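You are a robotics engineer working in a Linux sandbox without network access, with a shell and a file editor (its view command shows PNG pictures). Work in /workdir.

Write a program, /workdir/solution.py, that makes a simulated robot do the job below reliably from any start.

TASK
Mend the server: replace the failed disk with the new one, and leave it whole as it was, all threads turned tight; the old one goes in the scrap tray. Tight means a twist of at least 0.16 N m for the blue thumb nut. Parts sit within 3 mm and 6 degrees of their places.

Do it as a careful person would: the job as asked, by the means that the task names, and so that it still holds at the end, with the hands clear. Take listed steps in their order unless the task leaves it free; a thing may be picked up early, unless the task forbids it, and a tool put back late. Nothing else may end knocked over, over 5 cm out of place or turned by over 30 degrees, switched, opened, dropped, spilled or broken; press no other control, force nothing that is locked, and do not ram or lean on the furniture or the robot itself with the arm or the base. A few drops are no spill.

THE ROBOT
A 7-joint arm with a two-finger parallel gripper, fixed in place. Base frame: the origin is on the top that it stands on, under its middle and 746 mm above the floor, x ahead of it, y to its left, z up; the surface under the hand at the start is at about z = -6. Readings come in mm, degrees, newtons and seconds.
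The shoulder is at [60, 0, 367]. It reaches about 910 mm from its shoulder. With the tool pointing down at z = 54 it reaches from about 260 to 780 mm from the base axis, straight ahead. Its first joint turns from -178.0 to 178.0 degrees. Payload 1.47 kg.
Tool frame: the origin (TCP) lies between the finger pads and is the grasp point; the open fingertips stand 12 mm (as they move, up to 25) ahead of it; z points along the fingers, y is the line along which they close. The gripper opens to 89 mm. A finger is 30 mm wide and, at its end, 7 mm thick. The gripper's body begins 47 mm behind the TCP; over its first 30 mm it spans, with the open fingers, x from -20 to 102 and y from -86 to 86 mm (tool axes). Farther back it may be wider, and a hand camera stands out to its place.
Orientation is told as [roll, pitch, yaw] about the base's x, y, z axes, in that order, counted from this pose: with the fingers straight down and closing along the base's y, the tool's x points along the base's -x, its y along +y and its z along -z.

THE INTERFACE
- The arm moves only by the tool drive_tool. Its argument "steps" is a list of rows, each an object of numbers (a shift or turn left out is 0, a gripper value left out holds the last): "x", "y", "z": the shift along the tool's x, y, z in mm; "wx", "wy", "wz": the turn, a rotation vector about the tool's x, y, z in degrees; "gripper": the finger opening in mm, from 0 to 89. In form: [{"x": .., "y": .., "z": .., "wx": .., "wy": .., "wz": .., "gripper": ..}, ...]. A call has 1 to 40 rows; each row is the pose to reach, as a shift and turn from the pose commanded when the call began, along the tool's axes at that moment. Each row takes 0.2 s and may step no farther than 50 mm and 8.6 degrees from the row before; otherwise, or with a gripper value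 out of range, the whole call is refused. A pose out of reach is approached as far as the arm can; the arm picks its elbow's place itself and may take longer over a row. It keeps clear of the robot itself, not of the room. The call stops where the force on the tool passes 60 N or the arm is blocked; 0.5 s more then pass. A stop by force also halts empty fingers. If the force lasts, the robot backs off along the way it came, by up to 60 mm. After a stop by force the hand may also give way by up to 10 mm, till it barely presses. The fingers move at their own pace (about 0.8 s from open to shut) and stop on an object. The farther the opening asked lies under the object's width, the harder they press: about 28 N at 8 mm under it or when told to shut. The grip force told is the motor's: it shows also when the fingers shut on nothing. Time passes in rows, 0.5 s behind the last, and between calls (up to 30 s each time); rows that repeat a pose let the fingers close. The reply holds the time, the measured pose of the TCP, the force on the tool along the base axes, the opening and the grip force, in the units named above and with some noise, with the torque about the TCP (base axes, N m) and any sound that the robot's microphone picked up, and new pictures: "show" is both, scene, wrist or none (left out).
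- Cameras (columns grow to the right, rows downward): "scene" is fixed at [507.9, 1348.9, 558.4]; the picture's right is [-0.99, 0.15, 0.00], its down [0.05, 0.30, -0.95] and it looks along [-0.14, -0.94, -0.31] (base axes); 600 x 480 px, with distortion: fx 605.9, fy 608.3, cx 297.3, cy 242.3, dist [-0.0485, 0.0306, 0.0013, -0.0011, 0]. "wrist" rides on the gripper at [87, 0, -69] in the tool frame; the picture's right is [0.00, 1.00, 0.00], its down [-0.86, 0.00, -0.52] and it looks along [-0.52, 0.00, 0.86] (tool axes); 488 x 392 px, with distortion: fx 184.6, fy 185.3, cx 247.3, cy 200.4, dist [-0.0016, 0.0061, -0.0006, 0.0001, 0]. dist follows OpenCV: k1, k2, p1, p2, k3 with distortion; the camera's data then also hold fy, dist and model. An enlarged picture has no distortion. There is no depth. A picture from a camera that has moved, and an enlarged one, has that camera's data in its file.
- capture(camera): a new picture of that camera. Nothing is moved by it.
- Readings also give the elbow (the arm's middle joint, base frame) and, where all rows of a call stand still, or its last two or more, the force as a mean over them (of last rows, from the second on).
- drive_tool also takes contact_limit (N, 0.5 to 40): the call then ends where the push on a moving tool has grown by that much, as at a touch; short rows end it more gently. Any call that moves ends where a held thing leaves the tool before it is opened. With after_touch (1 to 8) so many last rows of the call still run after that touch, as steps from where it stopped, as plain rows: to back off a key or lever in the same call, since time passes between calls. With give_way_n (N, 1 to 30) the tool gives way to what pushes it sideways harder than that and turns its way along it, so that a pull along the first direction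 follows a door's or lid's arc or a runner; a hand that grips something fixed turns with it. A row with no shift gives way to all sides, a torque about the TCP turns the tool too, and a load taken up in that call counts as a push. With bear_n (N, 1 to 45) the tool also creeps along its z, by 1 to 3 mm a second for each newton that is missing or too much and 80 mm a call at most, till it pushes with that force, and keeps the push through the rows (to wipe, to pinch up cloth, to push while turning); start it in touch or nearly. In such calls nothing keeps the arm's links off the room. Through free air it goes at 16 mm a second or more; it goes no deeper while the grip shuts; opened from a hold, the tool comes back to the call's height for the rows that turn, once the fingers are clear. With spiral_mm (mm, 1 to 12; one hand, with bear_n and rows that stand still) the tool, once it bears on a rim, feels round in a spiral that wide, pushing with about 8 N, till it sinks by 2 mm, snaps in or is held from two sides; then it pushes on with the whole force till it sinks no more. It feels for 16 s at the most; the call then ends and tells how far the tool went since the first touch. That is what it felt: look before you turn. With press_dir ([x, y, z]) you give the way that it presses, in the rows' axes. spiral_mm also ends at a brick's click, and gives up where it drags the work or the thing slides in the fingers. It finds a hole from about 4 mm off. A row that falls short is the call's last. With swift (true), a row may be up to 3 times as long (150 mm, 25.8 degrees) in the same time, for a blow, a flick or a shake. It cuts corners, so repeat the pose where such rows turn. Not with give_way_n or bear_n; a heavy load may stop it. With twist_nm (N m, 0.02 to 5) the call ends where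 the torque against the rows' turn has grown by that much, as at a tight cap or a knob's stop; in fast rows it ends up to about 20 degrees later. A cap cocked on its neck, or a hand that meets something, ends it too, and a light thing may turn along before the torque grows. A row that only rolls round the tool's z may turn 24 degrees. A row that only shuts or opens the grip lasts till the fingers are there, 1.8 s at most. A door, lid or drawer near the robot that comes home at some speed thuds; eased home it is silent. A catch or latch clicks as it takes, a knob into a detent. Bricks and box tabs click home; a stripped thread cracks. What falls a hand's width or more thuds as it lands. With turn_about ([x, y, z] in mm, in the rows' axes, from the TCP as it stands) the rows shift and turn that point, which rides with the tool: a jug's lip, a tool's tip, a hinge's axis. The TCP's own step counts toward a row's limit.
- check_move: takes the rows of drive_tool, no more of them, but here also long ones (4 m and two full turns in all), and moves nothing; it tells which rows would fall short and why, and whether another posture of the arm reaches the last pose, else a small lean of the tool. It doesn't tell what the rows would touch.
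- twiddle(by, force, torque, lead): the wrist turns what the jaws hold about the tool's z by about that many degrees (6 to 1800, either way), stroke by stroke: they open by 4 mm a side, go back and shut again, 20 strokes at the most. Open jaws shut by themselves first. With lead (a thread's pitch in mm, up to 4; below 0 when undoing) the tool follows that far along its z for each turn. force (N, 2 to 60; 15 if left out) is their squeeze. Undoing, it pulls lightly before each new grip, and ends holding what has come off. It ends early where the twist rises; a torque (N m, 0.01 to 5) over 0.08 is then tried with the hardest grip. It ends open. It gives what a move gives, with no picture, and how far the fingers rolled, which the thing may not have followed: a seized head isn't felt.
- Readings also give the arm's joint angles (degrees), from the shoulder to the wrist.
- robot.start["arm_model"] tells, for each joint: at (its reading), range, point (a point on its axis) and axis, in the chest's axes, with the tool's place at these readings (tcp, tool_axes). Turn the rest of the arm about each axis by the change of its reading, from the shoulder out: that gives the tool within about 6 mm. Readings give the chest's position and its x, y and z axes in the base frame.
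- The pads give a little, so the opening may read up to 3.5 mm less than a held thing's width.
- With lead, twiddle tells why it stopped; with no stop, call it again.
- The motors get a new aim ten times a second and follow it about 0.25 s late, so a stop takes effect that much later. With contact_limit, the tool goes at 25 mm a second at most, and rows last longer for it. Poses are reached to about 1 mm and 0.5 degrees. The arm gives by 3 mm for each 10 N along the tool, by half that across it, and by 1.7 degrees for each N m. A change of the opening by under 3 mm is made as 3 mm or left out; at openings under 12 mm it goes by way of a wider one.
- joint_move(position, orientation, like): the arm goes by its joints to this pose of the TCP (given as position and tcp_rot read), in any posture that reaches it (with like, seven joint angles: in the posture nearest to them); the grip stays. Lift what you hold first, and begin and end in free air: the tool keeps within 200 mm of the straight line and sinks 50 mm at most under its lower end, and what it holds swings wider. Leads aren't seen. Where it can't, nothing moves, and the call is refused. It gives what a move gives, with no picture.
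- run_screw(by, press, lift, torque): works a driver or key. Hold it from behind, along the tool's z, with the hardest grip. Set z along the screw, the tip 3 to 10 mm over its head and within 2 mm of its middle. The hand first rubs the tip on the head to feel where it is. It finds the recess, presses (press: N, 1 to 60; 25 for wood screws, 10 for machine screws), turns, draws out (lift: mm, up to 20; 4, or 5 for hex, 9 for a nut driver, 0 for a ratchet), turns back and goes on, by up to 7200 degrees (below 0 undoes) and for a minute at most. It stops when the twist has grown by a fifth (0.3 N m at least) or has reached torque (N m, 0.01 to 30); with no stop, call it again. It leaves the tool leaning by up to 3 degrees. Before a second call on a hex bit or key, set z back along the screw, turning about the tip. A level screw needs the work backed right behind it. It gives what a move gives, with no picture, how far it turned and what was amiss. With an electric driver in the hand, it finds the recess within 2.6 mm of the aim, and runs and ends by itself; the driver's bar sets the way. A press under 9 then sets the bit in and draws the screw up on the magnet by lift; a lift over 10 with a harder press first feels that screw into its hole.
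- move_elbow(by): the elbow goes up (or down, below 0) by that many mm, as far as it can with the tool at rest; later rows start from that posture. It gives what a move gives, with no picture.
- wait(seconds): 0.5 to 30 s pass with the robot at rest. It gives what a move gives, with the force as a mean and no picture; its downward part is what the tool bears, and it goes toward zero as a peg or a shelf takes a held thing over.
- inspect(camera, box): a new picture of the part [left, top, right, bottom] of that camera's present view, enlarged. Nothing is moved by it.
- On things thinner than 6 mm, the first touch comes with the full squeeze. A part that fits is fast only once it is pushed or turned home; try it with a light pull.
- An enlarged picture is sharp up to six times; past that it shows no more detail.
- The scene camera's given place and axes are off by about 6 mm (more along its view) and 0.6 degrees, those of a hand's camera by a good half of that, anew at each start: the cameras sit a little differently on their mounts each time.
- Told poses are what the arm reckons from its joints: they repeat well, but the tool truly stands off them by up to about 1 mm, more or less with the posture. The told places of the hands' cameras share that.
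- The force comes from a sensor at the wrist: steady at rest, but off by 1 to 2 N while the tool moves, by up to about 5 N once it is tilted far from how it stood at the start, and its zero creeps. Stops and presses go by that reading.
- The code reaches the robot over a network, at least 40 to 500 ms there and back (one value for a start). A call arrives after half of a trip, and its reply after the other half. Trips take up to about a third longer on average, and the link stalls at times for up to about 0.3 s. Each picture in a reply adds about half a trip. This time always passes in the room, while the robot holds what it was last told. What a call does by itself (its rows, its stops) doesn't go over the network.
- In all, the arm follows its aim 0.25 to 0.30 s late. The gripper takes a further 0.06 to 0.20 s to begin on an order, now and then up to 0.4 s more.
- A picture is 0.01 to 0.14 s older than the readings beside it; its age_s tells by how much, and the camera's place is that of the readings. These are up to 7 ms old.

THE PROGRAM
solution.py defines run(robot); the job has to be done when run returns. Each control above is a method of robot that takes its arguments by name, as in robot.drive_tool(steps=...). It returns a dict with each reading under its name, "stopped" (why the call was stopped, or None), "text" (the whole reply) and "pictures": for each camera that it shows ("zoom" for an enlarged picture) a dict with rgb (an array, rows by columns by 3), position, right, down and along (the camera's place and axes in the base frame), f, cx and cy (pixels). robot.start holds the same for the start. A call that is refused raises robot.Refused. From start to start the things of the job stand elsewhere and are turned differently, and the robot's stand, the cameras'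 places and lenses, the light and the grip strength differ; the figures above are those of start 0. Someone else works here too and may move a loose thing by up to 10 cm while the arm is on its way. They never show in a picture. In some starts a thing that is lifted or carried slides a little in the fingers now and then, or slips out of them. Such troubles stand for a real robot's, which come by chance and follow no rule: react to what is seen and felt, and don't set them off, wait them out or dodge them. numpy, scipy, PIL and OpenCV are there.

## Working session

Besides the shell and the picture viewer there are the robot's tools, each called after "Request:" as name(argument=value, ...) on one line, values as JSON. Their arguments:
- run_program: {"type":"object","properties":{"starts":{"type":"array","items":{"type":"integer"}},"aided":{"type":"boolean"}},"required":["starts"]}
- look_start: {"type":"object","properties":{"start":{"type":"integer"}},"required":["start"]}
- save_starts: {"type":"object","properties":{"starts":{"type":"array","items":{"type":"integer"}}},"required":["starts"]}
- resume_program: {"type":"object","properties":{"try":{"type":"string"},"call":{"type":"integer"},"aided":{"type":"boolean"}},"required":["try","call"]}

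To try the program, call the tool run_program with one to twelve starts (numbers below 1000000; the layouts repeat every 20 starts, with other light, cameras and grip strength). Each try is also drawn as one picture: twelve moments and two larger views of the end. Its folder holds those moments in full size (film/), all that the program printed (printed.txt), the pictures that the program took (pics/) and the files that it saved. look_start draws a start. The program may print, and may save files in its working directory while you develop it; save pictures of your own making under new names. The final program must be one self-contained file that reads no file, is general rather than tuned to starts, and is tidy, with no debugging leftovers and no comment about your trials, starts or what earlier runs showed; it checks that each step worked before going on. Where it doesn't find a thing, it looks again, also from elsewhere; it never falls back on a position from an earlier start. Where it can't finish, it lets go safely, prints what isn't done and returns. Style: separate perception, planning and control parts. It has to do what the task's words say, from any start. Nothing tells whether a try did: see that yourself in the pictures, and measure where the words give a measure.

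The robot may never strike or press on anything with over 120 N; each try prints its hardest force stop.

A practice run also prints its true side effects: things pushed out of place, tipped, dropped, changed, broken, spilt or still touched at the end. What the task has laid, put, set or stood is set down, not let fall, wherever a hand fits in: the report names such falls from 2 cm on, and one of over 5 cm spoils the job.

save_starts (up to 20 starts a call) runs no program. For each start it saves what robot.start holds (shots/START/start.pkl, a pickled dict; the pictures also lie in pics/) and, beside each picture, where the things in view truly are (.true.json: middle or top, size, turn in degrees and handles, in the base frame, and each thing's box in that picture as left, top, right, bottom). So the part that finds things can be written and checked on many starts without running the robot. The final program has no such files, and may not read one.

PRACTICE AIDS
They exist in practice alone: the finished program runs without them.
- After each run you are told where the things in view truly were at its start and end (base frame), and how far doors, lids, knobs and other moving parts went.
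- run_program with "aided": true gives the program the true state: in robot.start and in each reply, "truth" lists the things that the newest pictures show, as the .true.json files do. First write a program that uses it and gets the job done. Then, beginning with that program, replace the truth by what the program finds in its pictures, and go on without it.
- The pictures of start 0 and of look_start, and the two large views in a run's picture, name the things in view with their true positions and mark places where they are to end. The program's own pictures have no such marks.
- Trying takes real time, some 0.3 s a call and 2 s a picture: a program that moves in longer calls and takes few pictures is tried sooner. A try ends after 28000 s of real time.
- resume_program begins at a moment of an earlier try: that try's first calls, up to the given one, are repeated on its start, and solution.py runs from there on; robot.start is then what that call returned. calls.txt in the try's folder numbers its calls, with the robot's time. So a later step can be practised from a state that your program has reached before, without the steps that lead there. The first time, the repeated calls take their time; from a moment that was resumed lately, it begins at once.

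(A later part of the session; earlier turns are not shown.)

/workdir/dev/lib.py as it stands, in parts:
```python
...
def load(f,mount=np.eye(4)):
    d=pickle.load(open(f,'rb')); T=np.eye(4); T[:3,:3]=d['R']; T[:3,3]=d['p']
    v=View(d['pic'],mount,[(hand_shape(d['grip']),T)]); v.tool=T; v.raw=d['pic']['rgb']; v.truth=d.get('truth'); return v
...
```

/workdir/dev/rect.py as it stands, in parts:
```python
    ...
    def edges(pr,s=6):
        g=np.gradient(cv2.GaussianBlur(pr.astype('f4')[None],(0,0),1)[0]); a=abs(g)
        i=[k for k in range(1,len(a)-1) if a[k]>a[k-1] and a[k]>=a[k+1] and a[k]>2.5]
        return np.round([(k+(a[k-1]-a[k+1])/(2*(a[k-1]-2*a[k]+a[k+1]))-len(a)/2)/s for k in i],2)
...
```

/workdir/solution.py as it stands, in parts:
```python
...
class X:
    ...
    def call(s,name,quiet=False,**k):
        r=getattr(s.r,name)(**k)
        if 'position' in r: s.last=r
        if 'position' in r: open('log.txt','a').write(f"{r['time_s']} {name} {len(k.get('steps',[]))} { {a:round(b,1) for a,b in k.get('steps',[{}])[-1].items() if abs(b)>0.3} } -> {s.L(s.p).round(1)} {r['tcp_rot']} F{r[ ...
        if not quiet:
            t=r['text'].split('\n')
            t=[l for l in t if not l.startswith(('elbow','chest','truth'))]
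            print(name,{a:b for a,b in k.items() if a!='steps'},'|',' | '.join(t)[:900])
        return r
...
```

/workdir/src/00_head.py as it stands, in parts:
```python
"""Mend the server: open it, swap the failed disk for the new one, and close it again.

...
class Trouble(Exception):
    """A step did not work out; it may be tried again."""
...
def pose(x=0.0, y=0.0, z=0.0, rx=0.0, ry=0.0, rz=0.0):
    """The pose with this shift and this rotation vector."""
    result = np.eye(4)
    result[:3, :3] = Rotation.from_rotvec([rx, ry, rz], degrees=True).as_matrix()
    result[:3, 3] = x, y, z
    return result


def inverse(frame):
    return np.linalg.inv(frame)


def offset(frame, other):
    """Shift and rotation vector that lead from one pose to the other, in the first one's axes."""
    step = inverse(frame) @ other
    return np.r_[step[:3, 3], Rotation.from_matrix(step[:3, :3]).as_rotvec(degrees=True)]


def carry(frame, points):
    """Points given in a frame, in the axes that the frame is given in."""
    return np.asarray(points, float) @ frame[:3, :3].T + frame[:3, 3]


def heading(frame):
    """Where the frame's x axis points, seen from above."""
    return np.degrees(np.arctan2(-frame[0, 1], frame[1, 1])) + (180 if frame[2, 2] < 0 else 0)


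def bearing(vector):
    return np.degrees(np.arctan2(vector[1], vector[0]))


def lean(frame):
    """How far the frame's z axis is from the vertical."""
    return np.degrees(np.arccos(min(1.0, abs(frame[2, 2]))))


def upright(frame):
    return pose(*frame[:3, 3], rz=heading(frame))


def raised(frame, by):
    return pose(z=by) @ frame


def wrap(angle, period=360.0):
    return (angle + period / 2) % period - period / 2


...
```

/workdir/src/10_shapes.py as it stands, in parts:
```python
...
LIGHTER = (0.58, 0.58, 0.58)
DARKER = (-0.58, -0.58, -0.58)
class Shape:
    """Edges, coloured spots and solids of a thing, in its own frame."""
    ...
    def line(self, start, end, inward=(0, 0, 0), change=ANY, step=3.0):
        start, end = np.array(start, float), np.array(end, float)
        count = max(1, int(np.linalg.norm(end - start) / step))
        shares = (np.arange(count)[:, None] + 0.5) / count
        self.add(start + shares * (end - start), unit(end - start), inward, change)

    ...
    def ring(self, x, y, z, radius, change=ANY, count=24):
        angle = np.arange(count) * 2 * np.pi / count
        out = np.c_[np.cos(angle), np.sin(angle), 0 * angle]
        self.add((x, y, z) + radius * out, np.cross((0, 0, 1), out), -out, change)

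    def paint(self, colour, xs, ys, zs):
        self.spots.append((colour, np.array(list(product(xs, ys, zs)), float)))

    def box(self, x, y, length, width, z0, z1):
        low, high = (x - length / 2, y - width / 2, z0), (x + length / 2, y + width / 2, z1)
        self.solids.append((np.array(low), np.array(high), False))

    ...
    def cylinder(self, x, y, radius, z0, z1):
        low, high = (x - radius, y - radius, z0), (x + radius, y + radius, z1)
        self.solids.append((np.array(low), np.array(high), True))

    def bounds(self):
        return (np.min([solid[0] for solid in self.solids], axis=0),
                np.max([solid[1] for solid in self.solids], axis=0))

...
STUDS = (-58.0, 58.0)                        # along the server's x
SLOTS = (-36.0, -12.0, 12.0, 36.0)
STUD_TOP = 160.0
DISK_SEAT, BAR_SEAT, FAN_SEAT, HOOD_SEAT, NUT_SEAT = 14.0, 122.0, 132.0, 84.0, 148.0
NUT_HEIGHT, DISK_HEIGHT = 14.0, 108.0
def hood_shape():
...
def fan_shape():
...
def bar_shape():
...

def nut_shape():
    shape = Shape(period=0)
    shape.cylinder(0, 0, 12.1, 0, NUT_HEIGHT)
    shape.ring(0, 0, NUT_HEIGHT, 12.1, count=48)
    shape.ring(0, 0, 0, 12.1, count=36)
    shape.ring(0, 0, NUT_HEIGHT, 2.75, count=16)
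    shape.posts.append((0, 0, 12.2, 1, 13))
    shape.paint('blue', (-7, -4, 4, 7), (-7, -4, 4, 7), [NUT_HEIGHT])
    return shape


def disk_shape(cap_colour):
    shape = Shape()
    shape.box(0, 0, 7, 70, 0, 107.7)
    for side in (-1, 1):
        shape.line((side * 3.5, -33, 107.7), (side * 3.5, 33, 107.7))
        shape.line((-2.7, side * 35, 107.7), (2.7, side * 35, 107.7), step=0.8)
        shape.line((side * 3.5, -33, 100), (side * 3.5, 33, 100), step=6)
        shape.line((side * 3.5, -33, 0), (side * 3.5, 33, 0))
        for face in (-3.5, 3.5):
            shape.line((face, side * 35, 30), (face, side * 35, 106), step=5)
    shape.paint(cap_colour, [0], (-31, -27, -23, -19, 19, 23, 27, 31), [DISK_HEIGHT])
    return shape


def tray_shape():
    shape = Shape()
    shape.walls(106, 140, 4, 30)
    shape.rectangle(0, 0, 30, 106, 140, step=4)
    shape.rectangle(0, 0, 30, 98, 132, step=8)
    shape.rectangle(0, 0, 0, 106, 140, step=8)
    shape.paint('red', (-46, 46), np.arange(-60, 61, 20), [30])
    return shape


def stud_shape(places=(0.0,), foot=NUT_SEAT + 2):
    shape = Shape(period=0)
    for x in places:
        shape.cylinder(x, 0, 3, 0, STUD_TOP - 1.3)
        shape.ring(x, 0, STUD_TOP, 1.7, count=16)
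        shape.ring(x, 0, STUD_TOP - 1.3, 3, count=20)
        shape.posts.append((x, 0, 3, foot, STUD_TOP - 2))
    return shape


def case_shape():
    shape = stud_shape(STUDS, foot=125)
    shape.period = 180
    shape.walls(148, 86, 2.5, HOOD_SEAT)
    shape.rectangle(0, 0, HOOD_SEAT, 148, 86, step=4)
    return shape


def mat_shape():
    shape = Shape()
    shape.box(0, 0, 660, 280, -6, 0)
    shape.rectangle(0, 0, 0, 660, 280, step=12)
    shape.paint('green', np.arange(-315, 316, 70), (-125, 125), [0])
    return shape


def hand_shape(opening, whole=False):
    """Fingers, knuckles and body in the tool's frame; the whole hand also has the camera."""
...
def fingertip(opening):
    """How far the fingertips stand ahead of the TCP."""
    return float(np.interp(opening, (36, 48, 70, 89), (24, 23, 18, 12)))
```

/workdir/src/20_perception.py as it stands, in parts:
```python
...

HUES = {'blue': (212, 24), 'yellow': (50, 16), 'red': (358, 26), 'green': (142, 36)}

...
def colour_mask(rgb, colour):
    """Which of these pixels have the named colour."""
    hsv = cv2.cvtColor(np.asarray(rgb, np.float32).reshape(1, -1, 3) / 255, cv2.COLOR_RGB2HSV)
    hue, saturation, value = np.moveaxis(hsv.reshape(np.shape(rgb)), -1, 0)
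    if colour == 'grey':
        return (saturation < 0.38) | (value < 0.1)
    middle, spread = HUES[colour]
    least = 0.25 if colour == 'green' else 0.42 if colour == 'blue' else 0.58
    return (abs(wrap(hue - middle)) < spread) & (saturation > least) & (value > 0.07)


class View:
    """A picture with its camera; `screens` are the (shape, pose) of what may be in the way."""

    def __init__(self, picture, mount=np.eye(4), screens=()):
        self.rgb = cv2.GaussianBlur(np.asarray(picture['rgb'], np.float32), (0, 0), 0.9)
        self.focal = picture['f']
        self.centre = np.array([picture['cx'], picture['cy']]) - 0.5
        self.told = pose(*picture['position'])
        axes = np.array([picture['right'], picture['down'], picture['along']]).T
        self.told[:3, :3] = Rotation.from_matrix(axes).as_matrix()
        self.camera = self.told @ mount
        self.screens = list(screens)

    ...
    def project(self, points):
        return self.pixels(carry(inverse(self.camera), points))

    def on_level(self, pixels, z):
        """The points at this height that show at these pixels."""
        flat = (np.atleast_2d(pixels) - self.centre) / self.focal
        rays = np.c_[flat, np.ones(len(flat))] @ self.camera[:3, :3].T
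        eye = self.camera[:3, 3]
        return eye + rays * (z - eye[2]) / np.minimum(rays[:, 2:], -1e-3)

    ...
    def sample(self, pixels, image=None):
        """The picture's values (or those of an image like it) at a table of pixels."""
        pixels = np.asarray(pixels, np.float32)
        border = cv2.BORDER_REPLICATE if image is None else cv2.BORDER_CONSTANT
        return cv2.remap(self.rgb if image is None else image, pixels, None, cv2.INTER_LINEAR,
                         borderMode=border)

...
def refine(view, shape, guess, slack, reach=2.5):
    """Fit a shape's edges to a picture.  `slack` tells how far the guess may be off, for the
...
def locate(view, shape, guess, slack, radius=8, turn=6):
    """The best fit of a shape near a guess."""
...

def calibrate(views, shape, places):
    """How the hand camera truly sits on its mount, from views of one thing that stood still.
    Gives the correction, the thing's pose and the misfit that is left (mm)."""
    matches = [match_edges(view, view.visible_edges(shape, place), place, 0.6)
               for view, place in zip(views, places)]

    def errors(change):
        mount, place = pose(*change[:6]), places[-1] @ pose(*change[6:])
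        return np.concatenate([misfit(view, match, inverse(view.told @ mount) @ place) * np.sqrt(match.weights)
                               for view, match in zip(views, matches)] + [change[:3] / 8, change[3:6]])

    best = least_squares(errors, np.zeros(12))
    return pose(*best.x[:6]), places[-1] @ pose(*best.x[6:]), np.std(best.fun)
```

View /workdir/pics/a.png

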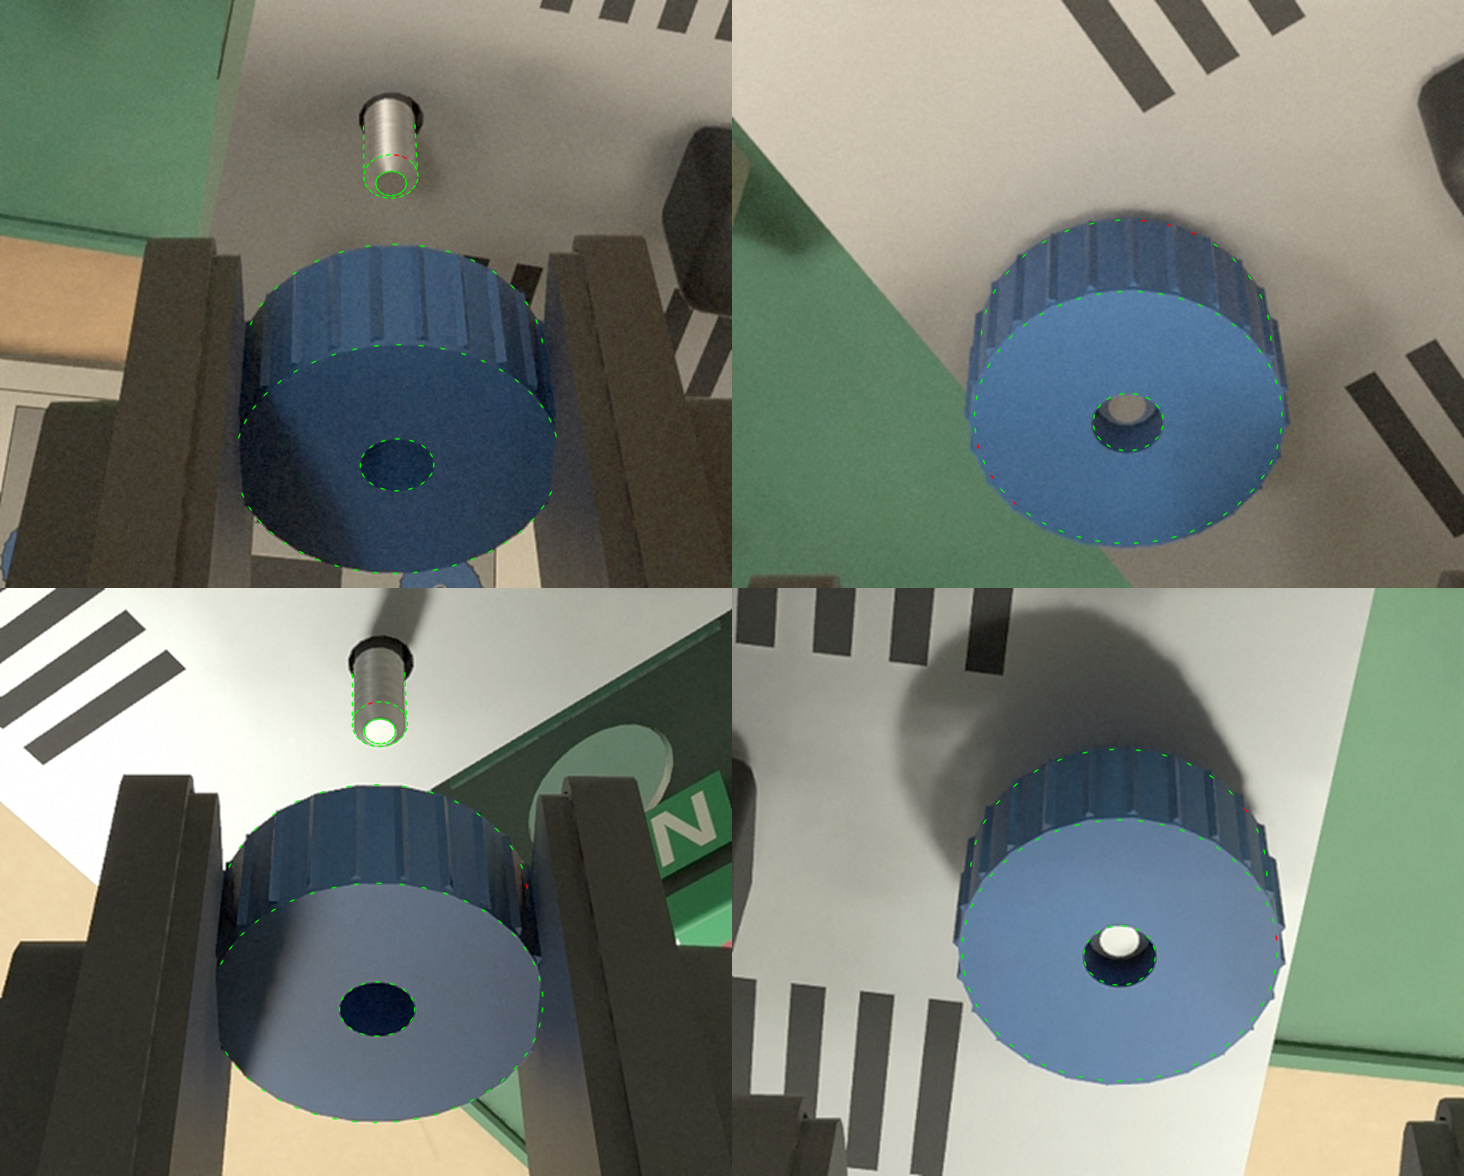

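```bash
cd /workdir && df -h . | tail -1 && du -sh runs && python3 - <<'E'
s=open('src/10_shapes.py').read()
i=s.index('def nut_shape():'); j=s.index('def tray_shape(')
s=s[:i]+'''def nut_shape():
    shape = Shape(period=0)
    shape.cylinder(0, 0, 12.42, 3, NUT_HEIGHT)
    shape.cylinder(0, 0, 6, 0, 3)
    shape.ring(0, 0, NUT_HEIGHT, 12.42, count=50)
    shape.ring(0, 0, 3, 12.42, count=38)
    shape.ring(0, 0, NUT_HEIGHT, 2.8, count=16)
    shape.paint('blue', (-7, -4, 4, 7), (-7, -4, 4, 7), [NUT_HEIGHT])
    return shape


def disk_shape(cap_colour):
    shape = Shape()
    shape.box(0, 0, 7, 70, 0, 107.7)
    for side in (-1, 1):
        shape.line((side * 3.5, -33, 107.7), (side * 3.5, 33, 107.7))
        shape.line((-2.7, side * 35, 107.7), (2.7, side * 35, 107.7), step=0.8)
        shape.line((side * 3.5, -33, 100), (side * 3.5, 33, 100), step=6)
        shape.line((side * 3.5, -20, 4), (side * 3.5, 20, 4), (0, 0, 1), LIGHTER, step=4)
        shape.line((side * 3.5, -20, 0), (side * 3.5, 20, 0), (0, 0, 1), DARKER, step=4)
        for face in (-3.5, 3.5):
            shape.line((face, side * 35, 30), (face, side * 35, 106), step=4)
    shape.paint(cap_colour, [0], (-31, -27, -23, -19, 19, 23, 27, 31), [DISK_HEIGHT])
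    return shape


'''+s[j:]
s=s.replace('''        shape.cylinder(x, 0, 3, 0, STUD_TOP - 1.3)
        shape.ring(x, 0, STUD_TOP, 1.7, count=16)
        shape.ring(x, 0, STUD_TOP - 1.3, 3, count=20)
        shape.posts.append((x, 0, 3, foot, STUD_TOP - 2))''','''        shape.cylinder(x, 0, 2.55, 0, STUD_TOP - 1.1)
        shape.ring(x, 0, STUD_TOP, 1.48, count=16)
        shape.ring(x, 0, STUD_TOP - 1.1, 2.55, count=16)
        shape.posts.append((x, 0, 2.55, foot, STUD_TOP - 2))''')
open('src/10_shapes.py','w').write(s)
s=open('src/20_perception.py').read()
s+='''def spot_server(view):
    """Poses of the server that pairs of blue nuts over a green mat suggest, likeliest first."""
    count, _, stats, centres = cv2.connectedComponentsWithStats(colour_mask(view.rgb, 'blue').astype(np.uint8))
    eye, height = view.camera[:3, 3], NUT_SEAT + 10
    blobs = []
    for k in range(1, count):
        point = view.on_level(centres[k], height)[0]
        size = np.sqrt(stats[k, cv2.CC_STAT_AREA]) * ((point - eye) @ view.camera[:3, 2]) / view.focal
        if 9 < size < 36:
            blobs.append((point, size))
    around = np.array([(x, y, 0) for x in range(-200, 201, 40) for y in (-100, -70, 70, 100)])
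    ranked = []
    for (one, size), (other, other_size) in combinations(blobs, 2):
        apart = abs(np.linalg.norm(one - other) - (STUDS[1] - STUDS[0]))
        place = pose(*(one + other)[:2] / 2, rz=bearing(one - other))
        if apart < 35 and 300 < np.hypot(*place[:2, 3]) < 760:
            green = colour_mask(view.sample(view.project(carry(place, around))[None]), 'green').mean()
            if green > 0.25:
                ranked.append((apart / 20 + abs(size - other_size) / 8 - 3 * green, place))
    return [place for _, place in sorted(ranked, key=lambda entry: entry[0])]


def locate_hood(view, server):
    """The hood of a roughly known server, while neither its height nor the camera is sure."""
    fits = [locate(view, hood_shape(), server @ pose(z=HOOD_SEAT + rise), (9, 9, 9, 1, 1, 4), 16, 5)
            for rise in range(-20, 21, 8)]
    best = max(fits, key=lambda fit: fit.support)
    return locate(view, hood_shape(), best.pose, (9, 9, 9, 1, 1, 4))


def failed_slots(view, server):
    """The slots whose disk has a red cap."""
    red = disk_shape('red')
    points = red.spots[0][1]
    return [x for x in SLOTS if colour_mask(
        view.sample(view.project(carry(server @ pose(x, 0, DISK_SEAT), points))[None]), 'red').mean() > 0.6]


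'''
open('src/20_perception.py','w').write(s)
E
cat > dev/t4.py <<'E'
exec(open('/workdir/dev/lib.py').read())
import json
for s in range(20):
    st=pickle.load(open(f'shots/{s}/start.pkl','rb')); T=json.load(open(f'shots/{s}/pics/000_scene.true.json'))['things']
    h=[t for t in T if t['name']=='silver hood'][0]; c=pose(*h['centre'][:2],h['foot_top_z'][0]-84,rz=h['yaw'])
    o=''
    for cam in ('scene','wrist'):
        v=View(st['pictures'][cam]); r=spot_server(v)
        o+=f' {cam} {len(r)} '+(str(np.r_[offset(c,r[0])[:3],wrap(heading(r[0])-h['yaw'],180)].round()) if r else '')
    v=View(st['pictures']['scene'])
    def hsv(p):
        x=v.sample(v.project(carry(c,[p]))[None]); return cv2.cvtColor(x/255,cv2.COLOR_RGB2HSV)[0,0].round(2)
    print(s,'base',inverse(c)[:3,3].round(),'tcp',carry(inverse(c),st['position']).round(),o,'mat',hsv((0,-100,0)))
E
python3 dev/t4.py
```

```text
/dev/vda        252G  1.6G   80G   2% /
132M	runs
0 base [ 471. -138.    0.] tcp [-32. -67. 412.]  scene 1 [27. 14.  0.  0.] wrist 0  mat [121.49   0.3    0.51]
1 base [-420. -313.    2.] tcp [-123.   96.  365.]  scene 1 [5. 3. 2. 0.] wrist 0  mat [125.76   0.3    0.46]
2 base [ 498. -166.   -5.] tcp [141. 129. 384.]  scene 1 [-10.  -6.  -5.  -1.] wrist 1 [-12.  -6.  -5.   0.] mat [136.55   0.38   0.63]
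3 base [ 502. -134.   -3.] tcp [ 114. -166.  415.]  scene 1 [-6.  0. -3. -0.] wrist 1 [ 6.  6. -3. -1.] mat [112.31   0.3    0.57]
4 base [-466. -188.   -3.] tcp [   8. -158.  412.]  scene 1 [-12.   6.  -3.   0.] wrist 1 [-3.  6. -3.  0.] mat [140.     0.39   0.36]
5 base [ 503. -261.    0.] tcp [ 140. -115.  418.]  scene 1 [12. 29.  0.  1.] wrist 1 [-3.  3.  0.  0.] mat [122.43   0.33   0.39]
6 base [ 486. -129.   -1.] tcp [  24. -380.  376.]  scene 1 [-11. -11.  -1.  -1.] wrist 1 [ 1.  5. -1. -6.] mat [131.92   0.33   0.61]
7 base [-437. -246.   -2.] tcp [-156.  136.  418.]  scene 1 [-5.  2. -2.  1.] wrist 0  mat [156.69   0.33   0.57]
8 base [-460. -232.   -2.] tcp [-19. -39. 329.]  scene 1 [-5.  6. -2.  0.] wrist 1 [-2. -5. -2. -0.] mat [122.3    0.28   0.5 ]
9 base [ 395. -269.   -5.] tcp [  16. -297.  426.]  scene 1 [-24.   1.  -5.  -0.] wrist 1 [-0.  7. -5.  0.] mat [120.77   0.29   0.47]
10 base [ 472. -235.    1.] tcp [  39. -193.  349.]  scene 1 [13.  9.  1.  0.] wrist 2 [2. 3. 1. 1.] mat [134.33   0.37   0.49]
11 base [ 399. -253.    2.] tcp [  41. -165.  420.]  scene 0  wrist 0  mat [118.03   0.23   0.48]
12 base [ 498. -145.    0.] tcp [  -4. -327.  394.]  scene 1 [-7.  2.  0.  1.] wrist 1 [-2. -1.  0.  1.] mat [133.01   0.33   0.41]
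13 base [-424. -313.   -6.] tcp [ -27. -267.  426.]  scene 1 [-27.  19.  -6.   1.] wrist 0  mat [132.85   0.26   0.39]
14 base [-471.  -88.   -1.] tcp [ -60. -359.  331.]  scene 1 [15.  8. -1.  1.] wrist 0  mat [135.43   0.32   0.55]
15 base [ 502. -141.   -2.] tcp [268. 174. 415.]  scene 1 [18.  6. -2.  0.] wrist 0  mat [118.26   0.27   0.5 ]
16 base [ 485. -135.   -2.] tcp [  80. -104.  386.]  scene 1 [ 7.  9. -2.  0.] wrist 1 [-4. -1. -2. -0.] mat [113.54   0.34   0.57]
17 base [ 425. -265.   -3.] tcp [239. 103. 344.]  scene 1 [ -9. -11.  -3.  -0.] wrist 1 [-0.  2. -3.  1.] mat [143.06   0.31   0.54]
18 base [ 449. -124.   -4.] tcp [-36.  23. 336.]  scene 1 [ 6.  2. -4. -1.] wrist 1 [-1.  1. -4. -0.] mat [126.69   0.27   0.42]
19 base [ 385. -267.   -2.] tcp [  14. -209.  346.]  scene 1 [19. 22. -2.  1.] wrist 0  mat [107.65   0.31   0.45]
```

```bash
cd /workdir && cat > dev/t5.py <<'E'
exec(open('/workdir/dev/lib.py').read())
import json
for s in range(20):
    st=pickle.load(open(f'shots/{s}/start.pkl','rb')); o=''
    for cam in ('scene','wrist'):
        T=json.load(open(f'shots/{s}/pics/000_{cam}.true.json'))['things']; v=View(st['pictures'][cam]); hsv=cv2.cvtColor(v.rgb/255,cv2.COLOR_RGB2HSV)
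        for name,mid,sp in (('blue thumb nut',210,40),('scrap tray',355,28)):
            for t in [t for t in T if t['name']==name][:1]:
                u=v.project(np.array(t.get('centre',t.get('top')))).astype(int); r=12
                p=hsv[max(0,u[1]-r):u[1]+r,max(0,u[0]-r):u[0]+r].reshape(-1,3); p=p[(abs(wrap(p[:,0]-mid))<sp)&(p[:,1]>0.25)]
                if len(p)>5: p[:,0]=wrap(p[:,0]-mid)+mid; o+=f' {cam} {name[:5]} {np.median(p,0).round(2)}'
    print(s,o)
E
python3 dev/t5.py
```

```text
0  scene blue  [216.15   0.6    0.31] scene scrap [361.34   0.74   0.27] wrist blue  [215.16   0.57   0.42] wrist scrap [354.01   0.75   0.65]
1  scene blue  [204.54   0.51   0.32] scene scrap [372.23   0.83   0.64] wrist blue  [208.1    0.37   0.5 ] wrist scrap [367.77   0.79   0.68]
2  scene blue  [211.11   0.6    0.54] scene scrap [374.29   0.96   0.67] wrist blue  [211.06   0.48   0.49] wrist scrap [371.62   0.77   0.74]
3  scene blue  [205.75   0.49   0.52] scene scrap [366.73   0.77   0.62] wrist blue  [210.31   0.55   0.45] wrist scrap [363.88   0.72   0.57]
4  scene blue  [212.16   0.61   0.31] scene scrap [351.19   0.7    0.55] wrist blue  [215.91   0.55   0.51] wrist scrap [355.59   0.71   0.66]
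5  scene blue  [205.74   0.61   0.27] scene scrap [364.77   0.86   0.18] wrist blue  [212.67   0.53   0.4 ] wrist scrap [367.98   0.8    0.38]
6  scene blue  [208.71   0.59   0.43] wrist blue  [217.6    0.66   0.43]
7  scene blue  [213.81   0.61   0.41] scene scrap [364.59   0.65   0.69] wrist blue  [225.1    0.43   0.69] wrist scrap [367.98   0.71   0.77]
8  scene blue  [208.1    0.63   0.29] scene scrap [367.5    0.76   0.72] wrist blue  [210.49   0.67   0.39] wrist scrap [358.18   0.62   0.56]
9  scene blue  [216.27   0.55   0.43] wrist blue  [219.68   0.62   0.46]
10  scene blue  [211.69   0.57   0.38] scene scrap [375.54   0.95   0.33] wrist blue  [209.47   0.58   0.49] wrist scrap [372.23   0.78   0.59]
11  scene blue  [205.87   0.62   0.41] scene scrap [357.8    0.72   0.47] wrist blue  [212.48   0.55   0.51] wrist scrap [361.9    0.65   0.49]
12  scene blue  [204.21   0.59   0.38] scene scrap [375.96   0.9    0.53] wrist blue  [210.77   0.62   0.42] wrist scrap [372.59   0.9    0.52]
13  scene blue  [208.13   0.55   0.29] scene scrap [374.27   0.84   0.54] wrist blue  [205.3    0.55   0.45] wrist scrap [370.27   0.78   0.48]
14  scene blue  [218.29   0.66   0.49] scene scrap [349.02   0.73   0.53] wrist scrap [354.42   0.7    0.63]
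15  scene blue  [205.05   0.52   0.4 ] scene scrap [359.37   0.68   0.37] wrist scrap [363.01   0.63   0.7 ]
16  scene blue  [202.27   0.56   0.44] scene scrap [355.53   0.75   0.6 ] wrist blue  [206.21   0.6    0.5 ] wrist scrap [359.12   0.71   0.67]
17  scene blue  [210.24   0.64   0.42] scene scrap [359.65   0.69   0.23] wrist blue  [209.29   0.53   0.45] wrist scrap [361.33   0.61   0.56]
18  scene blue  [209.99   0.52   0.35] scene scrap [369.21   0.81   0.28] wrist blue  [217.28   0.47   0.62] wrist scrap [375.46   0.9    0.52]
19  scene blue  [204.37   0.54   0.31] scene scrap [370.14   0.86   0.26] wrist blue  [211.94   0.61   0.45] wrist scrap [366.15   0.75   0.52]
```

```bash
cd /workdir && python3 - <<'E'
s=open('src/20_perception.py').read()
s=s.replace("HUES = {'blue': (212, 24), 'yellow': (50, 16), 'red': (358, 26), 'green': (142, 36)}","""# Middle hue, how far the hue may be off, and least saturation.
COLOURS = {'blue': (213, 26, 0.3), 'yellow': (50, 18, 0.5), 'red': (0, 28, 0.48),
           'green': (135, 50, 0.14), 'deep green': (130, 35, 0.42)}""")
s=s.replace("""    middle, spread = HUES[colour]
    least = 0.25 if colour == 'green' else 0.42 if colour == 'blue' else 0.58
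""","""    middle, spread, least = COLOURS[colour]
""")
open('src/20_perception.py','w').write(s)
E
cat > src/30_planning.py <<'E'
# ======================================================================================
# Planning: poses of things in, poses of the tool out
# ======================================================================================

# The TCP's height over the thing's foot, the width held, and the opening that clears it.
Grip = namedtuple('Grip', 'height width opening')

DOWNWARD = pose(rx=180)                      # turns an upright frame into a tool's


class Thing:
    """Something on the bench, and where it was last seen.  A part of the server also has a
    grip, a seat in the server's frame, and the height over it at which it meets its guides."""

    def __init__(self, name, shape, grip=None, seat=None, entry=0.0):
        self.name, self.shape, self.grip, self.seat, self.entry = name, shape, grip, seat, entry
        self.place = None
        self.mounted = seat is not None


def tool_over(place, height, camera):
    """The tool pointing down a thing's z axis, with its camera side toward a heading."""
    return place @ pose(z=height, rz=camera - heading(place)) @ DOWNWARD


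def outward(place):
    """The heading along a thing's x axis that leads away from the base: easiest for the wrist."""
    away = bearing(place[:2, 3])
    return away + wrap(heading(place) - away, 180)


def lookout(point, height, camera):
    """The tool tilted so that the hand camera looks straight down, near a point."""
    return tool_over(pose(*point), height, camera) @ pose(ry=30)


def stroke_ends(stud, server):
    """The widest two camera headings between which the wrist can roll over a stud, such that
    the fingers open clear of the hood's handle at both."""
    away = bearing(stud[:2, 3])
    free = [camera for camera in away + np.arange(-130, 131) if abs(wrap(camera - heading(server), 180)) < 52]
    return free[0], free[-1]


def extent(low, high, frame):
    """The upright box around a box that is given in a frame."""
    corners = carry(frame, list(product(*zip(low, high))))
    return corners.min(0), corners.max(0)


def parking_place(part, mat, others, camera):
    """A place on the mat, near the server, where the part and the hand on it are in the clear."""
    turn = pose(rz=(heading(part.place) if part.shape.period else camera) - heading(mat))
    spots = np.array([(x, y, 0) for x in range(-320, 321, 5) for y in range(-135, 136, 5)], float)
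    body = extent(*part.shape.bounds(), turn)
    tool = tool_over(turn, part.grip.height, camera - heading(mat))
    hand = [extent(low, high, tool) for low, high, _ in hand_shape(part.grip.opening, whole=True).solids]
    edge = mat_shape().bounds()[1][:2]

    def gap(box, other):
        return np.maximum(spots + box[0] - other[1], other[0] - spots - box[1])[:, :2].max(1)

    def inside(box, limit):
        return np.minimum(limit - (spots + box[1])[:, :2], limit + (spots + box[0])[:, :2]).min(1)

    gaps = [inside(body, edge) + 8] + [inside(box, edge + (200, 55)) for box in hand]
    for other in others:
        block = extent(*other.shape.bounds(), inverse(mat) @ other.place)
        gaps += [gap(body, block)] + [gap(box, block) for box in hand if box[0][2] < block[1][2] + 10]
    reach = np.linalg.norm(carry(mat, spots)[:, :2], axis=1)
    room = np.min(gaps + [reach - 280, 745 - reach], axis=0)
    best = np.argmax(30 * np.minimum(room, 20) - np.linalg.norm(spots, axis=1))
    if room[best] < 10:
        raise Trouble(f'there is no room on the mat for the {part.name}')
    return mat @ pose(*spots[best]) @ turn


def tipping_path(tray, hold, side, last_tilt):
    """Tool poses that stand the held disk's foot on the tray's floor and then lay it back, so
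    that it swivels between the pads.  `hold` is its pose in the tool's frame; the hand ends at
    the tray's end toward the camera (side 1) or at the other (-1)."""
    along = upright(tray) @ pose(rz=90)
    frame = along @ pose(rz=outward(along) - heading(along))
    swivel = np.array([0, 0, 9.0])
    foot = hold[:3, 3] - swivel
    length, askew = np.hypot(foot[0], foot[2]), np.degrees(np.arctan2(foot[0], foot[2]))
    angles = np.arange(28, 76.1, 1.5)
    path = []
    for angle, tilt in zip(angles, np.linspace(angles[0] + side * askew, last_tilt, len(angles))):
        sine, cosine = np.sin(np.radians(angle)), np.cos(np.radians(angle))
        at = (side * (length * sine - DISK_HEIGHT / 2), 0, 4 + 3.5 * sine + length * cosine)
        path.append(frame @ pose(*at, ry=side * tilt) @ DOWNWARD @ pose(*-swivel))
    return path


def glide(start, end, spin, step, eased=True):
    """Poses along the straight line from one tool pose to another, turning by `spin` about the
    vertical on the way."""
    shift = end[:3, 3] - start[:3, 3]
    tilt = offset(start, pose(rz=-spin) @ end)[3:]
    count = max(np.linalg.norm(shift) / step, (abs(spin) + np.linalg.norm(tilt)) / 8, 1e-6)
    count = int(np.ceil(count + (1.5 if eased and count > 0.2 else 0)))
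    pace = np.minimum(np.arange(1, count + 1), np.arange(count, 0, -1)).clip(None, 2.5 if eased else 1)
    path = []
    for share in np.cumsum(pace) / pace.sum():
        between = pose(rz=share * spin) @ start @ pose(0, 0, 0, *share * tilt)
        between[:3, 3] = start[:3, 3] + share * shift
        path.append(between)
    return path


E
cat > src/40_control.py <<'E'
# ======================================================================================
# Control: the arm, the cameras and the job
# ======================================================================================

class Arm:
    """Moves of the tool, each checked against the readings."""

    def __init__(self, robot):
        self.robot = robot
        self.sounds = []
        self.note(robot.start)
        self.aim = self.tool                 # the commanded pose, which rows are counted from

    def note(self, reply):
        self.reply = reply
        self.tool = pose(*reply['position'])
        self.tool[:3, :3] = Rotation.from_euler('xyz', reply['tcp_rot'], degrees=True).as_matrix() * (-1, 1, -1)
        self.opening = reply['grip_width']
        if reply.get('heard'):
            self.sounds.append(str(reply['heard']))

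    def push(self):
        """The force against the fingers' direction."""
        return -np.dot(self.reply['force'], self.tool[:3, 2])

    def twist(self):
        """The torque against tightening."""
        return -np.dot(self.reply['torque'], self.tool[:3, 2])

    def rows(self, path):
        return [dict(zip(('x', 'y', 'z', 'wx', 'wy', 'wz'), offset(self.aim, tool).tolist())) for tool in path]

    def send(self, rows, **limits):
        """Run rows.  True if they ended at the touch or twist that was asked for."""
        self.note(self.robot.drive_tool(steps=rows, **limits))
        self.aim = self.aim @ pose(*(rows[-1].get(key, 0) for key in ('x', 'y', 'z', 'wx', 'wy', 'wz')))
        stopped, miss = self.reply['stopped'], abs(offset(self.aim, self.tool))
        if stopped:
            self.aim = self.tool
            if 'asked' not in stopped.split(';')[0]:
                raise Trouble(stopped.split(';')[0])
        elif miss[:3].max() > 5 + 0.5 * np.linalg.norm(self.reply['force']) or miss[3:].max() > 5:
            self.aim = self.tool
            raise Trouble('the arm fell short of its aim')
        return bool(stopped)

    def follow(self, path, opening=None, **limits):
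        """Go through poses, a row for each."""
        while path:
            turned = np.cumsum([np.linalg.norm(offset(a, b)[3:]) for a, b in zip([self.aim] + path, path[:40])])
            count = max(1, int((turned < 172).sum()))
            rows = self.rows(path[:count])
            if opening is not None:
                rows[0]['gripper'] = opening
            if self.send(rows, **limits):
                return True
            path = path[count:]
        return False

    def route(self, stops, step, eased=True):
        """Poses by way of these stops, along which the wrist never turns through its limit."""
        path, start, wrist = [], self.aim, -self.reply['joint angles'][6]
        wrist += wrap(heading(start) - bearing(start[:2, 3]) - wrist)
        for end in stops:
            swing = wrap(bearing(end[:2, 3]) - bearing(start[:2, 3]))
            spin = wrap(heading(end) - heading(start))
            if abs(spin) > 5:
                spin = wrap(wrist + spin - swing) - wrist + swing
            path += glide(start, end, spin, step, eased)
            start, wrist = end, wrist + spin - swing
        return path

    def move(self, *stops, step=40, opening=None):
        self.follow(self.route(stops, step), opening)

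    def feel(self, target, limit, step=5):
        """Go straight toward a pose.  True if a touch of this many newtons ended the move."""
        return self.follow(self.route([target], step, eased=False), contact_limit=limit)

    def trim(self, within=0.35):
        """Take out what the tool still misses of its aim."""
        target = self.aim
        for _ in range(4):
            miss = offset(self.tool, target)
            if np.hypot(*miss[:2]) < within and abs(miss[2]) < 2 * within and abs(miss[3:]).max() < within:
                break
            self.follow([self.aim @ pose(*0.7 * miss)])
            self.aim = target

    def reaches(self, path):
        return 'short' not in self.robot.check_move(steps=self.rows(path))['text']

    def open(self, opening):
        self.send([{'gripper': opening}])

    def shut(self, width):
        """Grip something of this width."""
        self.send([{'gripper': width - 12 if width >= 24 else 0}])
        self.check_width(width)

    def check_width(self, width):
        if abs(self.opening - width + 0.5) > 3.5:
            raise Trouble(f'the fingers are {self.opening:.0f} mm apart, not {width:.0f}')

    @staticmethod
    def roll_rows(angle, step, sink=0.0, depth=0.0):
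        """Rows that roll the tool about its z (clockwise from above) while it sinks from a depth."""
        count = int(np.ceil(abs(angle) / step))
        return [{'wz': angle * k / count, 'z': depth + sink * k / count} for k in range(1, count + 1)]


class Cameras:
    """Undistorted pictures, enlarged to what matters."""

    def __init__(self, robot, arm):
        self.robot, self.arm = robot, arm
        self.wide = View(robot.start['pictures']['wrist'])
        self.on_tool = inverse(arm.tool) @ self.wide.told
        self.mount = np.eye(4)

    def enlarge(self, camera, box):
        return self.robot.inspect(camera=camera, box=[int(edge) for edge in box])['pictures']['zoom']

    def scene(self):
        height, width = self.robot.start['pictures']['scene']['rgb'].shape[:2]
        return View(self.enlarge('scene', (0, 0, width - 1, height - 1)))

    def wrist(self, points=None, screens=()):
        """The hand camera's view of these points, or its whole view."""
        size = np.array(self.wide.rgb.shape[1::-1]) - 1.0
        low, high = 0 * size, size
        if points is not None:
            self.wide.camera = self.arm.tool @ self.on_tool @ self.mount
            pixels = self.wide.project(points).clip(0, size)
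            low, high = pixels.min(0), pixels.max(0)
        span = size * max(((high - low) / size).max(), 1 / 6)
        corner = ((low + high - span) / 2).clip(0, size - span)
        view = View(self.enlarge('wrist', np.r_[corner, corner + span]), self.mount, screens)
        view.screens.append((hand_shape(self.arm.opening), self.tool_of(view)))
        return view

    def tool_of(self, view):
        return view.told @ inverse(self.on_tool)


E
cat > src/50_job.py <<'E'
# How far a thing may be from where it is expected: shifts and turns in its own axes.
RESTING = (6, 6, 0.3, 0.1, 0.1, 6)
LOOSE = (6, 6, 5, 3, 3, 6)
GRIPPED = (2, 0.5, 2, 0.3, 2, 0.5)
GRIPPED_ROUND = (1, 0.5, 0.7, 0.3, 1, 0.1)

FOUND = 0.68                                 # the least support of a fit that is believed
PITCH, THREAD_TURNS = 1.0, 6.0
TIGHT = 0.24                                 # N m: the twist asked for, with a margin
HEADROOM = 188                               # over the mat, above everything that stands on it


class Job:
    """The steps of the repair.  Each looks before it acts and checks what it did."""

    def __init__(self, robot):
        self.robot = robot
        self.arm = Arm(robot)
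        self.cameras = Cameras(robot, self.arm)
        self.server = Thing('server', case_shape())
        self.mat = Thing('mat', mat_shape())
        self.tray = Thing('scrap tray', tray_shape())
        self.nuts = [Thing(f'{which} thumb nut', nut_shape(), Grip(28, 24.5, 33), pose(x, 0, NUT_SEAT), 12)
                     for which, x in zip(('first', 'second'), STUDS)]
        self.hood = Thing('hood', hood_shape(), Grip(91, 14, 32), pose(z=HOOD_SEAT), 14)
        self.fan = Thing('fan deck', fan_shape(), Grip(26, 48, 60), pose(z=FAN_SEAT), 28)
        self.bar = Thing('clamp bar', bar_shape(), Grip(26.5, 24, 36), pose(z=BAR_SEAT), 38)
        self.old = Thing('failed disk', disk_shape('red'), Grip(107, 70, 80), entry=70)
        self.new = Thing('new disk', disk_shape('deep green'), Grip(107, 70, 80), entry=70)
        self.good = []
        self.held, self.hold = None, None    # the part in the hand, and its pose in the tool's frame
        self.turns = {nut: 0.0 for nut in self.nuts}     # how far each nut has been undone

    # ---- What is where ----

    def things(self):
        everything = [self.server, self.tray, self.hood, self.fan, self.bar, self.old, self.new]
        return [thing for thing in everything + self.nuts + self.good if thing.place is not None]

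    def level(self):
        """The height of the mat's top."""
        known = [thing.place[2, 3] for thing in (self.mat, self.server) if thing.place is not None]
        return known[0] if known else 0.0

    def seat_of(self, part):
        return self.server.place @ part.seat

    def note_server(self, place):
        """The server stands here, and its mounted parts have gone along."""
        for part in [self.hood, self.fan, self.bar, self.old, self.new] + self.nuts + self.good:
            if part.mounted:
                part.place = place @ part.seat
        self.server.place = place

    def view_of(self, shape, place, margin):
        """A picture of the space around a shape's edges."""
        if self.held:
            self.held.place = self.arm.tool @ self.hold
        points = carry(place, shape.edges[:, :3])
        points = np.vstack([points + (x, y, 0) for x, y in product((-margin, margin), repeat=2)])
        return self.cameras.wrist(points, [(thing.shape, thing.place) for thing in self.things()])

    def sight(self, thing, slack=RESTING, radius=8):
        """Look for a thing near its place, from where the hand is.  True if it is there."""
        if thing is self.server and self.hood.mounted:
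            shape, shift = self.hood.shape, self.hood.seat
        else:
            shape, shift = thing.shape, np.eye(4)
        guess = thing.place @ shift
        fit = locate(self.view_of(shape, guess, radius), shape, guess, slack, radius)
        if fit.support >= FOUND and thing is self.server:
            self.note_server(fit.pose @ inverse(shift))
        elif fit.support >= FOUND:
            thing.place = fit.pose
        return fit.support >= FOUND

    def camera_for(self, thing):
        """The camera's heading for looking at a thing and gripping it."""
        return outward(thing.place if thing.shape.period else self.server.place)

    def find(self, thing):
        """Go over a thing and measure its place; look further if it has been moved."""
        if thing.mounted:
            self.find(self.server)
        for _ in range(3):
            top = extent(*thing.shape.bounds(), thing.place)[1][2]
            height = max(top + 85, self.ceiling()) - thing.place[2, 3]
            opening = thing.grip.opening if thing.grip and not self.held else None
            self.travel(tool_over(upright(thing.place), height, self.camera_for(thing)), opening)
            if self.sight(thing):
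                return
            self.hunt(thing)
        raise Trouble(f'the {thing.name} cannot be made out')

    def hunt(self, thing):
        """Search for a thing that is not where it was, from higher up and from three sides."""
        if thing is self.server and self.hood.mounted:
            shape, shift = self.hood.shape, self.hood.seat
        else:
            shape, shift = thing.shape, np.eye(4)
        guess = pose(*thing.place[:2, 3], self.level(), rz=heading(thing.place))
        for turn in (0, 70, -70):
            self.travel(lookout(guess[:3, 3], self.ceiling() - self.level() + 90, self.camera_for(thing) + turn))
            view = self.view_of(shape, guess @ shift, 120)
            fit = locate(view, shape, guess @ shift, RESTING, 120, 90)
            if fit.support >= FOUND:
                if thing is self.server:
                    self.note_server(fit.pose @ inverse(shift))
                else:
                    thing.place, thing.mounted = fit.pose, False
                return
        raise Trouble(f'the {thing.name} is not to be seen')

    # ---- Getting to know the bench ----

    def vantage_points(self):
        """Where to look for the server: where the scene camera suggests, then all round."""
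        for guess in spot_server(self.cameras.scene())[:2]:
            yield guess[:3, 3]
        first = bearing(self.robot.start['position'])
        for turn in (0, 25, -25):
            yield carry(pose(rz=first + turn), (450, 0, 0))

    def find_server(self):
        """Find the closed server, and learn from its hood how the hand camera sits."""
        for point in self.vantage_points():
            self.travel(lookout(point, 340, bearing(point)), opening=89)
            for guess in spot_server(self.cameras.wrist())[:2]:
                fit = locate_hood(self.view_of(self.hood.shape, guess @ self.hood.seat, 25), guess)
                if fit.support >= FOUND:
                    return self.calibrate_on(fit.pose)
        raise Trouble('the server is not to be seen')

    def calibrate_on(self, hood):
        views, places = [], []
        away = bearing(hood[:2, 3])
        for camera, tilt, height in ((away - 95, 20, 185), (away - 5, 0, 160), (away + 85, 0, 160),
                                     (outward(hood), 30, 230)):
            self.travel(tool_over(upright(hood), height, camera) @ pose(ry=tilt))
            views.append(self.view_of(self.hood.shape, hood, 18))
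            fit = locate_hood(views[-1], upright(hood) @ inverse(self.hood.seat))
            if fit.support < FOUND:
                raise Trouble('the hood was lost from sight')
            places.append(fit.pose)
        mount, hood, left = calibrate(views, self.hood.shape, places)
        if left > 0.3:
            raise Trouble('the views of the hood disagree')
        self.cameras.mount = mount
        self.note_server(upright(hood @ pose(z=NUT_SEAT - HOOD_SEAT)) @ pose(z=-NUT_SEAT))

    def survey(self):
        """Find the mat, the scrap tray and the new disk."""
        server = self.server.place
        for turn in (0, 60, -60):
            self.travel(lookout(server[:3, 3], 314, outward(server) + turn), opening=89)
            view = self.view_of(self.mat.shape, server, 120)
            for thing, radius, turning in ((self.mat, 120, 6), (self.tray, 360, 40), (self.new, 300, 6)):
                if thing.place is None:
                    fit = locate(view, thing.shape, server, RESTING, radius, turning)
                    if fit.support >= 0.5:
                        thing.place = upright(fit.pose)
            if all(thing.place is not None for thing in (self.mat, self.tray, self.new)):
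                self.mat.place[2, 3] = server[2, 3]
                return
        raise Trouble('the mat, the scrap tray or the new disk is not to be seen')

    # ---- Handling ----

    def ceiling(self):
        """The TCP's height at which the hand and its load pass over everything."""
        return self.level() + HEADROOM + (max(self.hold[2, 3], 24) if self.held else 24)

    def travel(self, target, opening=None):
        """Go to a pose by way of free air."""
        here, ceiling = self.arm.aim, self.ceiling()
        step = offset(here, target)
        if abs(step).max() < 1 and (opening is None or abs(opening - self.arm.opening) < 3):
            return
        stops = [target]
        if np.hypot(*(target - here)[:2, 3]) > 10 or np.linalg.norm(step[3:]) > 10:
            if here[2, 3] < ceiling - 3:
                self.arm.move(raised(here, ceiling - here[2, 3]), step=30)
            if target[2, 3] < ceiling - 3:
                stops.insert(0, raised(target, ceiling - target[2, 3]))
        self.arm.move(*stops, step=30 if self.held else 45, opening=opening)

    def reach_for(self, part, camera=None):
        """Put the open fingers round a part, after a last look from close by."""
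        for _ in range(3):
            self.find(part)
            way = self.camera_for(part) if camera is None else camera
            above = part.shape.bounds()[1][2] + fingertip(part.grip.opening)
            self.travel(tool_over(part.place, above + 35, way))
            if self.sight(part):
                self.arm.move(tool_over(part.place, above + 8, way))
                self.arm.trim()
                if self.arm.feel(tool_over(part.place, part.grip.height, way), 5, step=3):
                    raise Trouble(f'the fingers met something on their way to the {part.name}')
                return
        raise Trouble(f'the {part.name} does not stay in its place')

    def grasp(self, part):
        self.arm.shut(part.grip.width)
        if not part.shape.period:
            part.place = part.place @ pose(rz=heading(self.arm.tool) - heading(part.place))
        self.held, self.hold = part, inverse(self.arm.tool) @ part.place

    def lift(self, limit=10):
        """Draw the held part straight up, out of whatever guides it."""
        part = self.held
        clear = self.level() + (STUD_TOP + 12 if part.mounted else 40) - (self.arm.tool @ self.hold)[2, 3]
        start = self.arm.aim
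        if self.arm.feel(start @ pose(z=-10), limit, step=2.5) or self.arm.feel(start @ pose(z=-max(clear, 20)), 10):
            raise Trouble(f'the {part.name} is stuck')
        self.check_hold()
        part.mounted = False

    def check_hold(self):
        """See that the part is still in the hand, and how it sits there now."""
        part = self.held
        self.arm.check_width(part.grip.width)
        view = self.view_of(part.shape, self.arm.tool @ self.hold, 6)
        tool = self.cameras.tool_of(view)
        slack = GRIPPED if part.shape.period else GRIPPED_ROUND
        fit = refine(view, part.shape, tool @ self.hold, slack)
        if fit.support < 0.85:
            slid = [tool @ pose(x, 0, z + 15, ry=turn) @ pose(z=-15) @ self.hold
                    for x, z, turn in product((-4, 0, 4), (-3, 0, 3, 6), (-8, -4, 0, 4, 8))]
            fit = max([fit] + [refine(view, part.shape, guess, GRIPPED) for guess in slid],
                      key=lambda each: each.support + 0.05 * (each is fit))
        if fit.support < 0.55:
            raise Trouble(f'the {part.name} cannot be made out in the hand')
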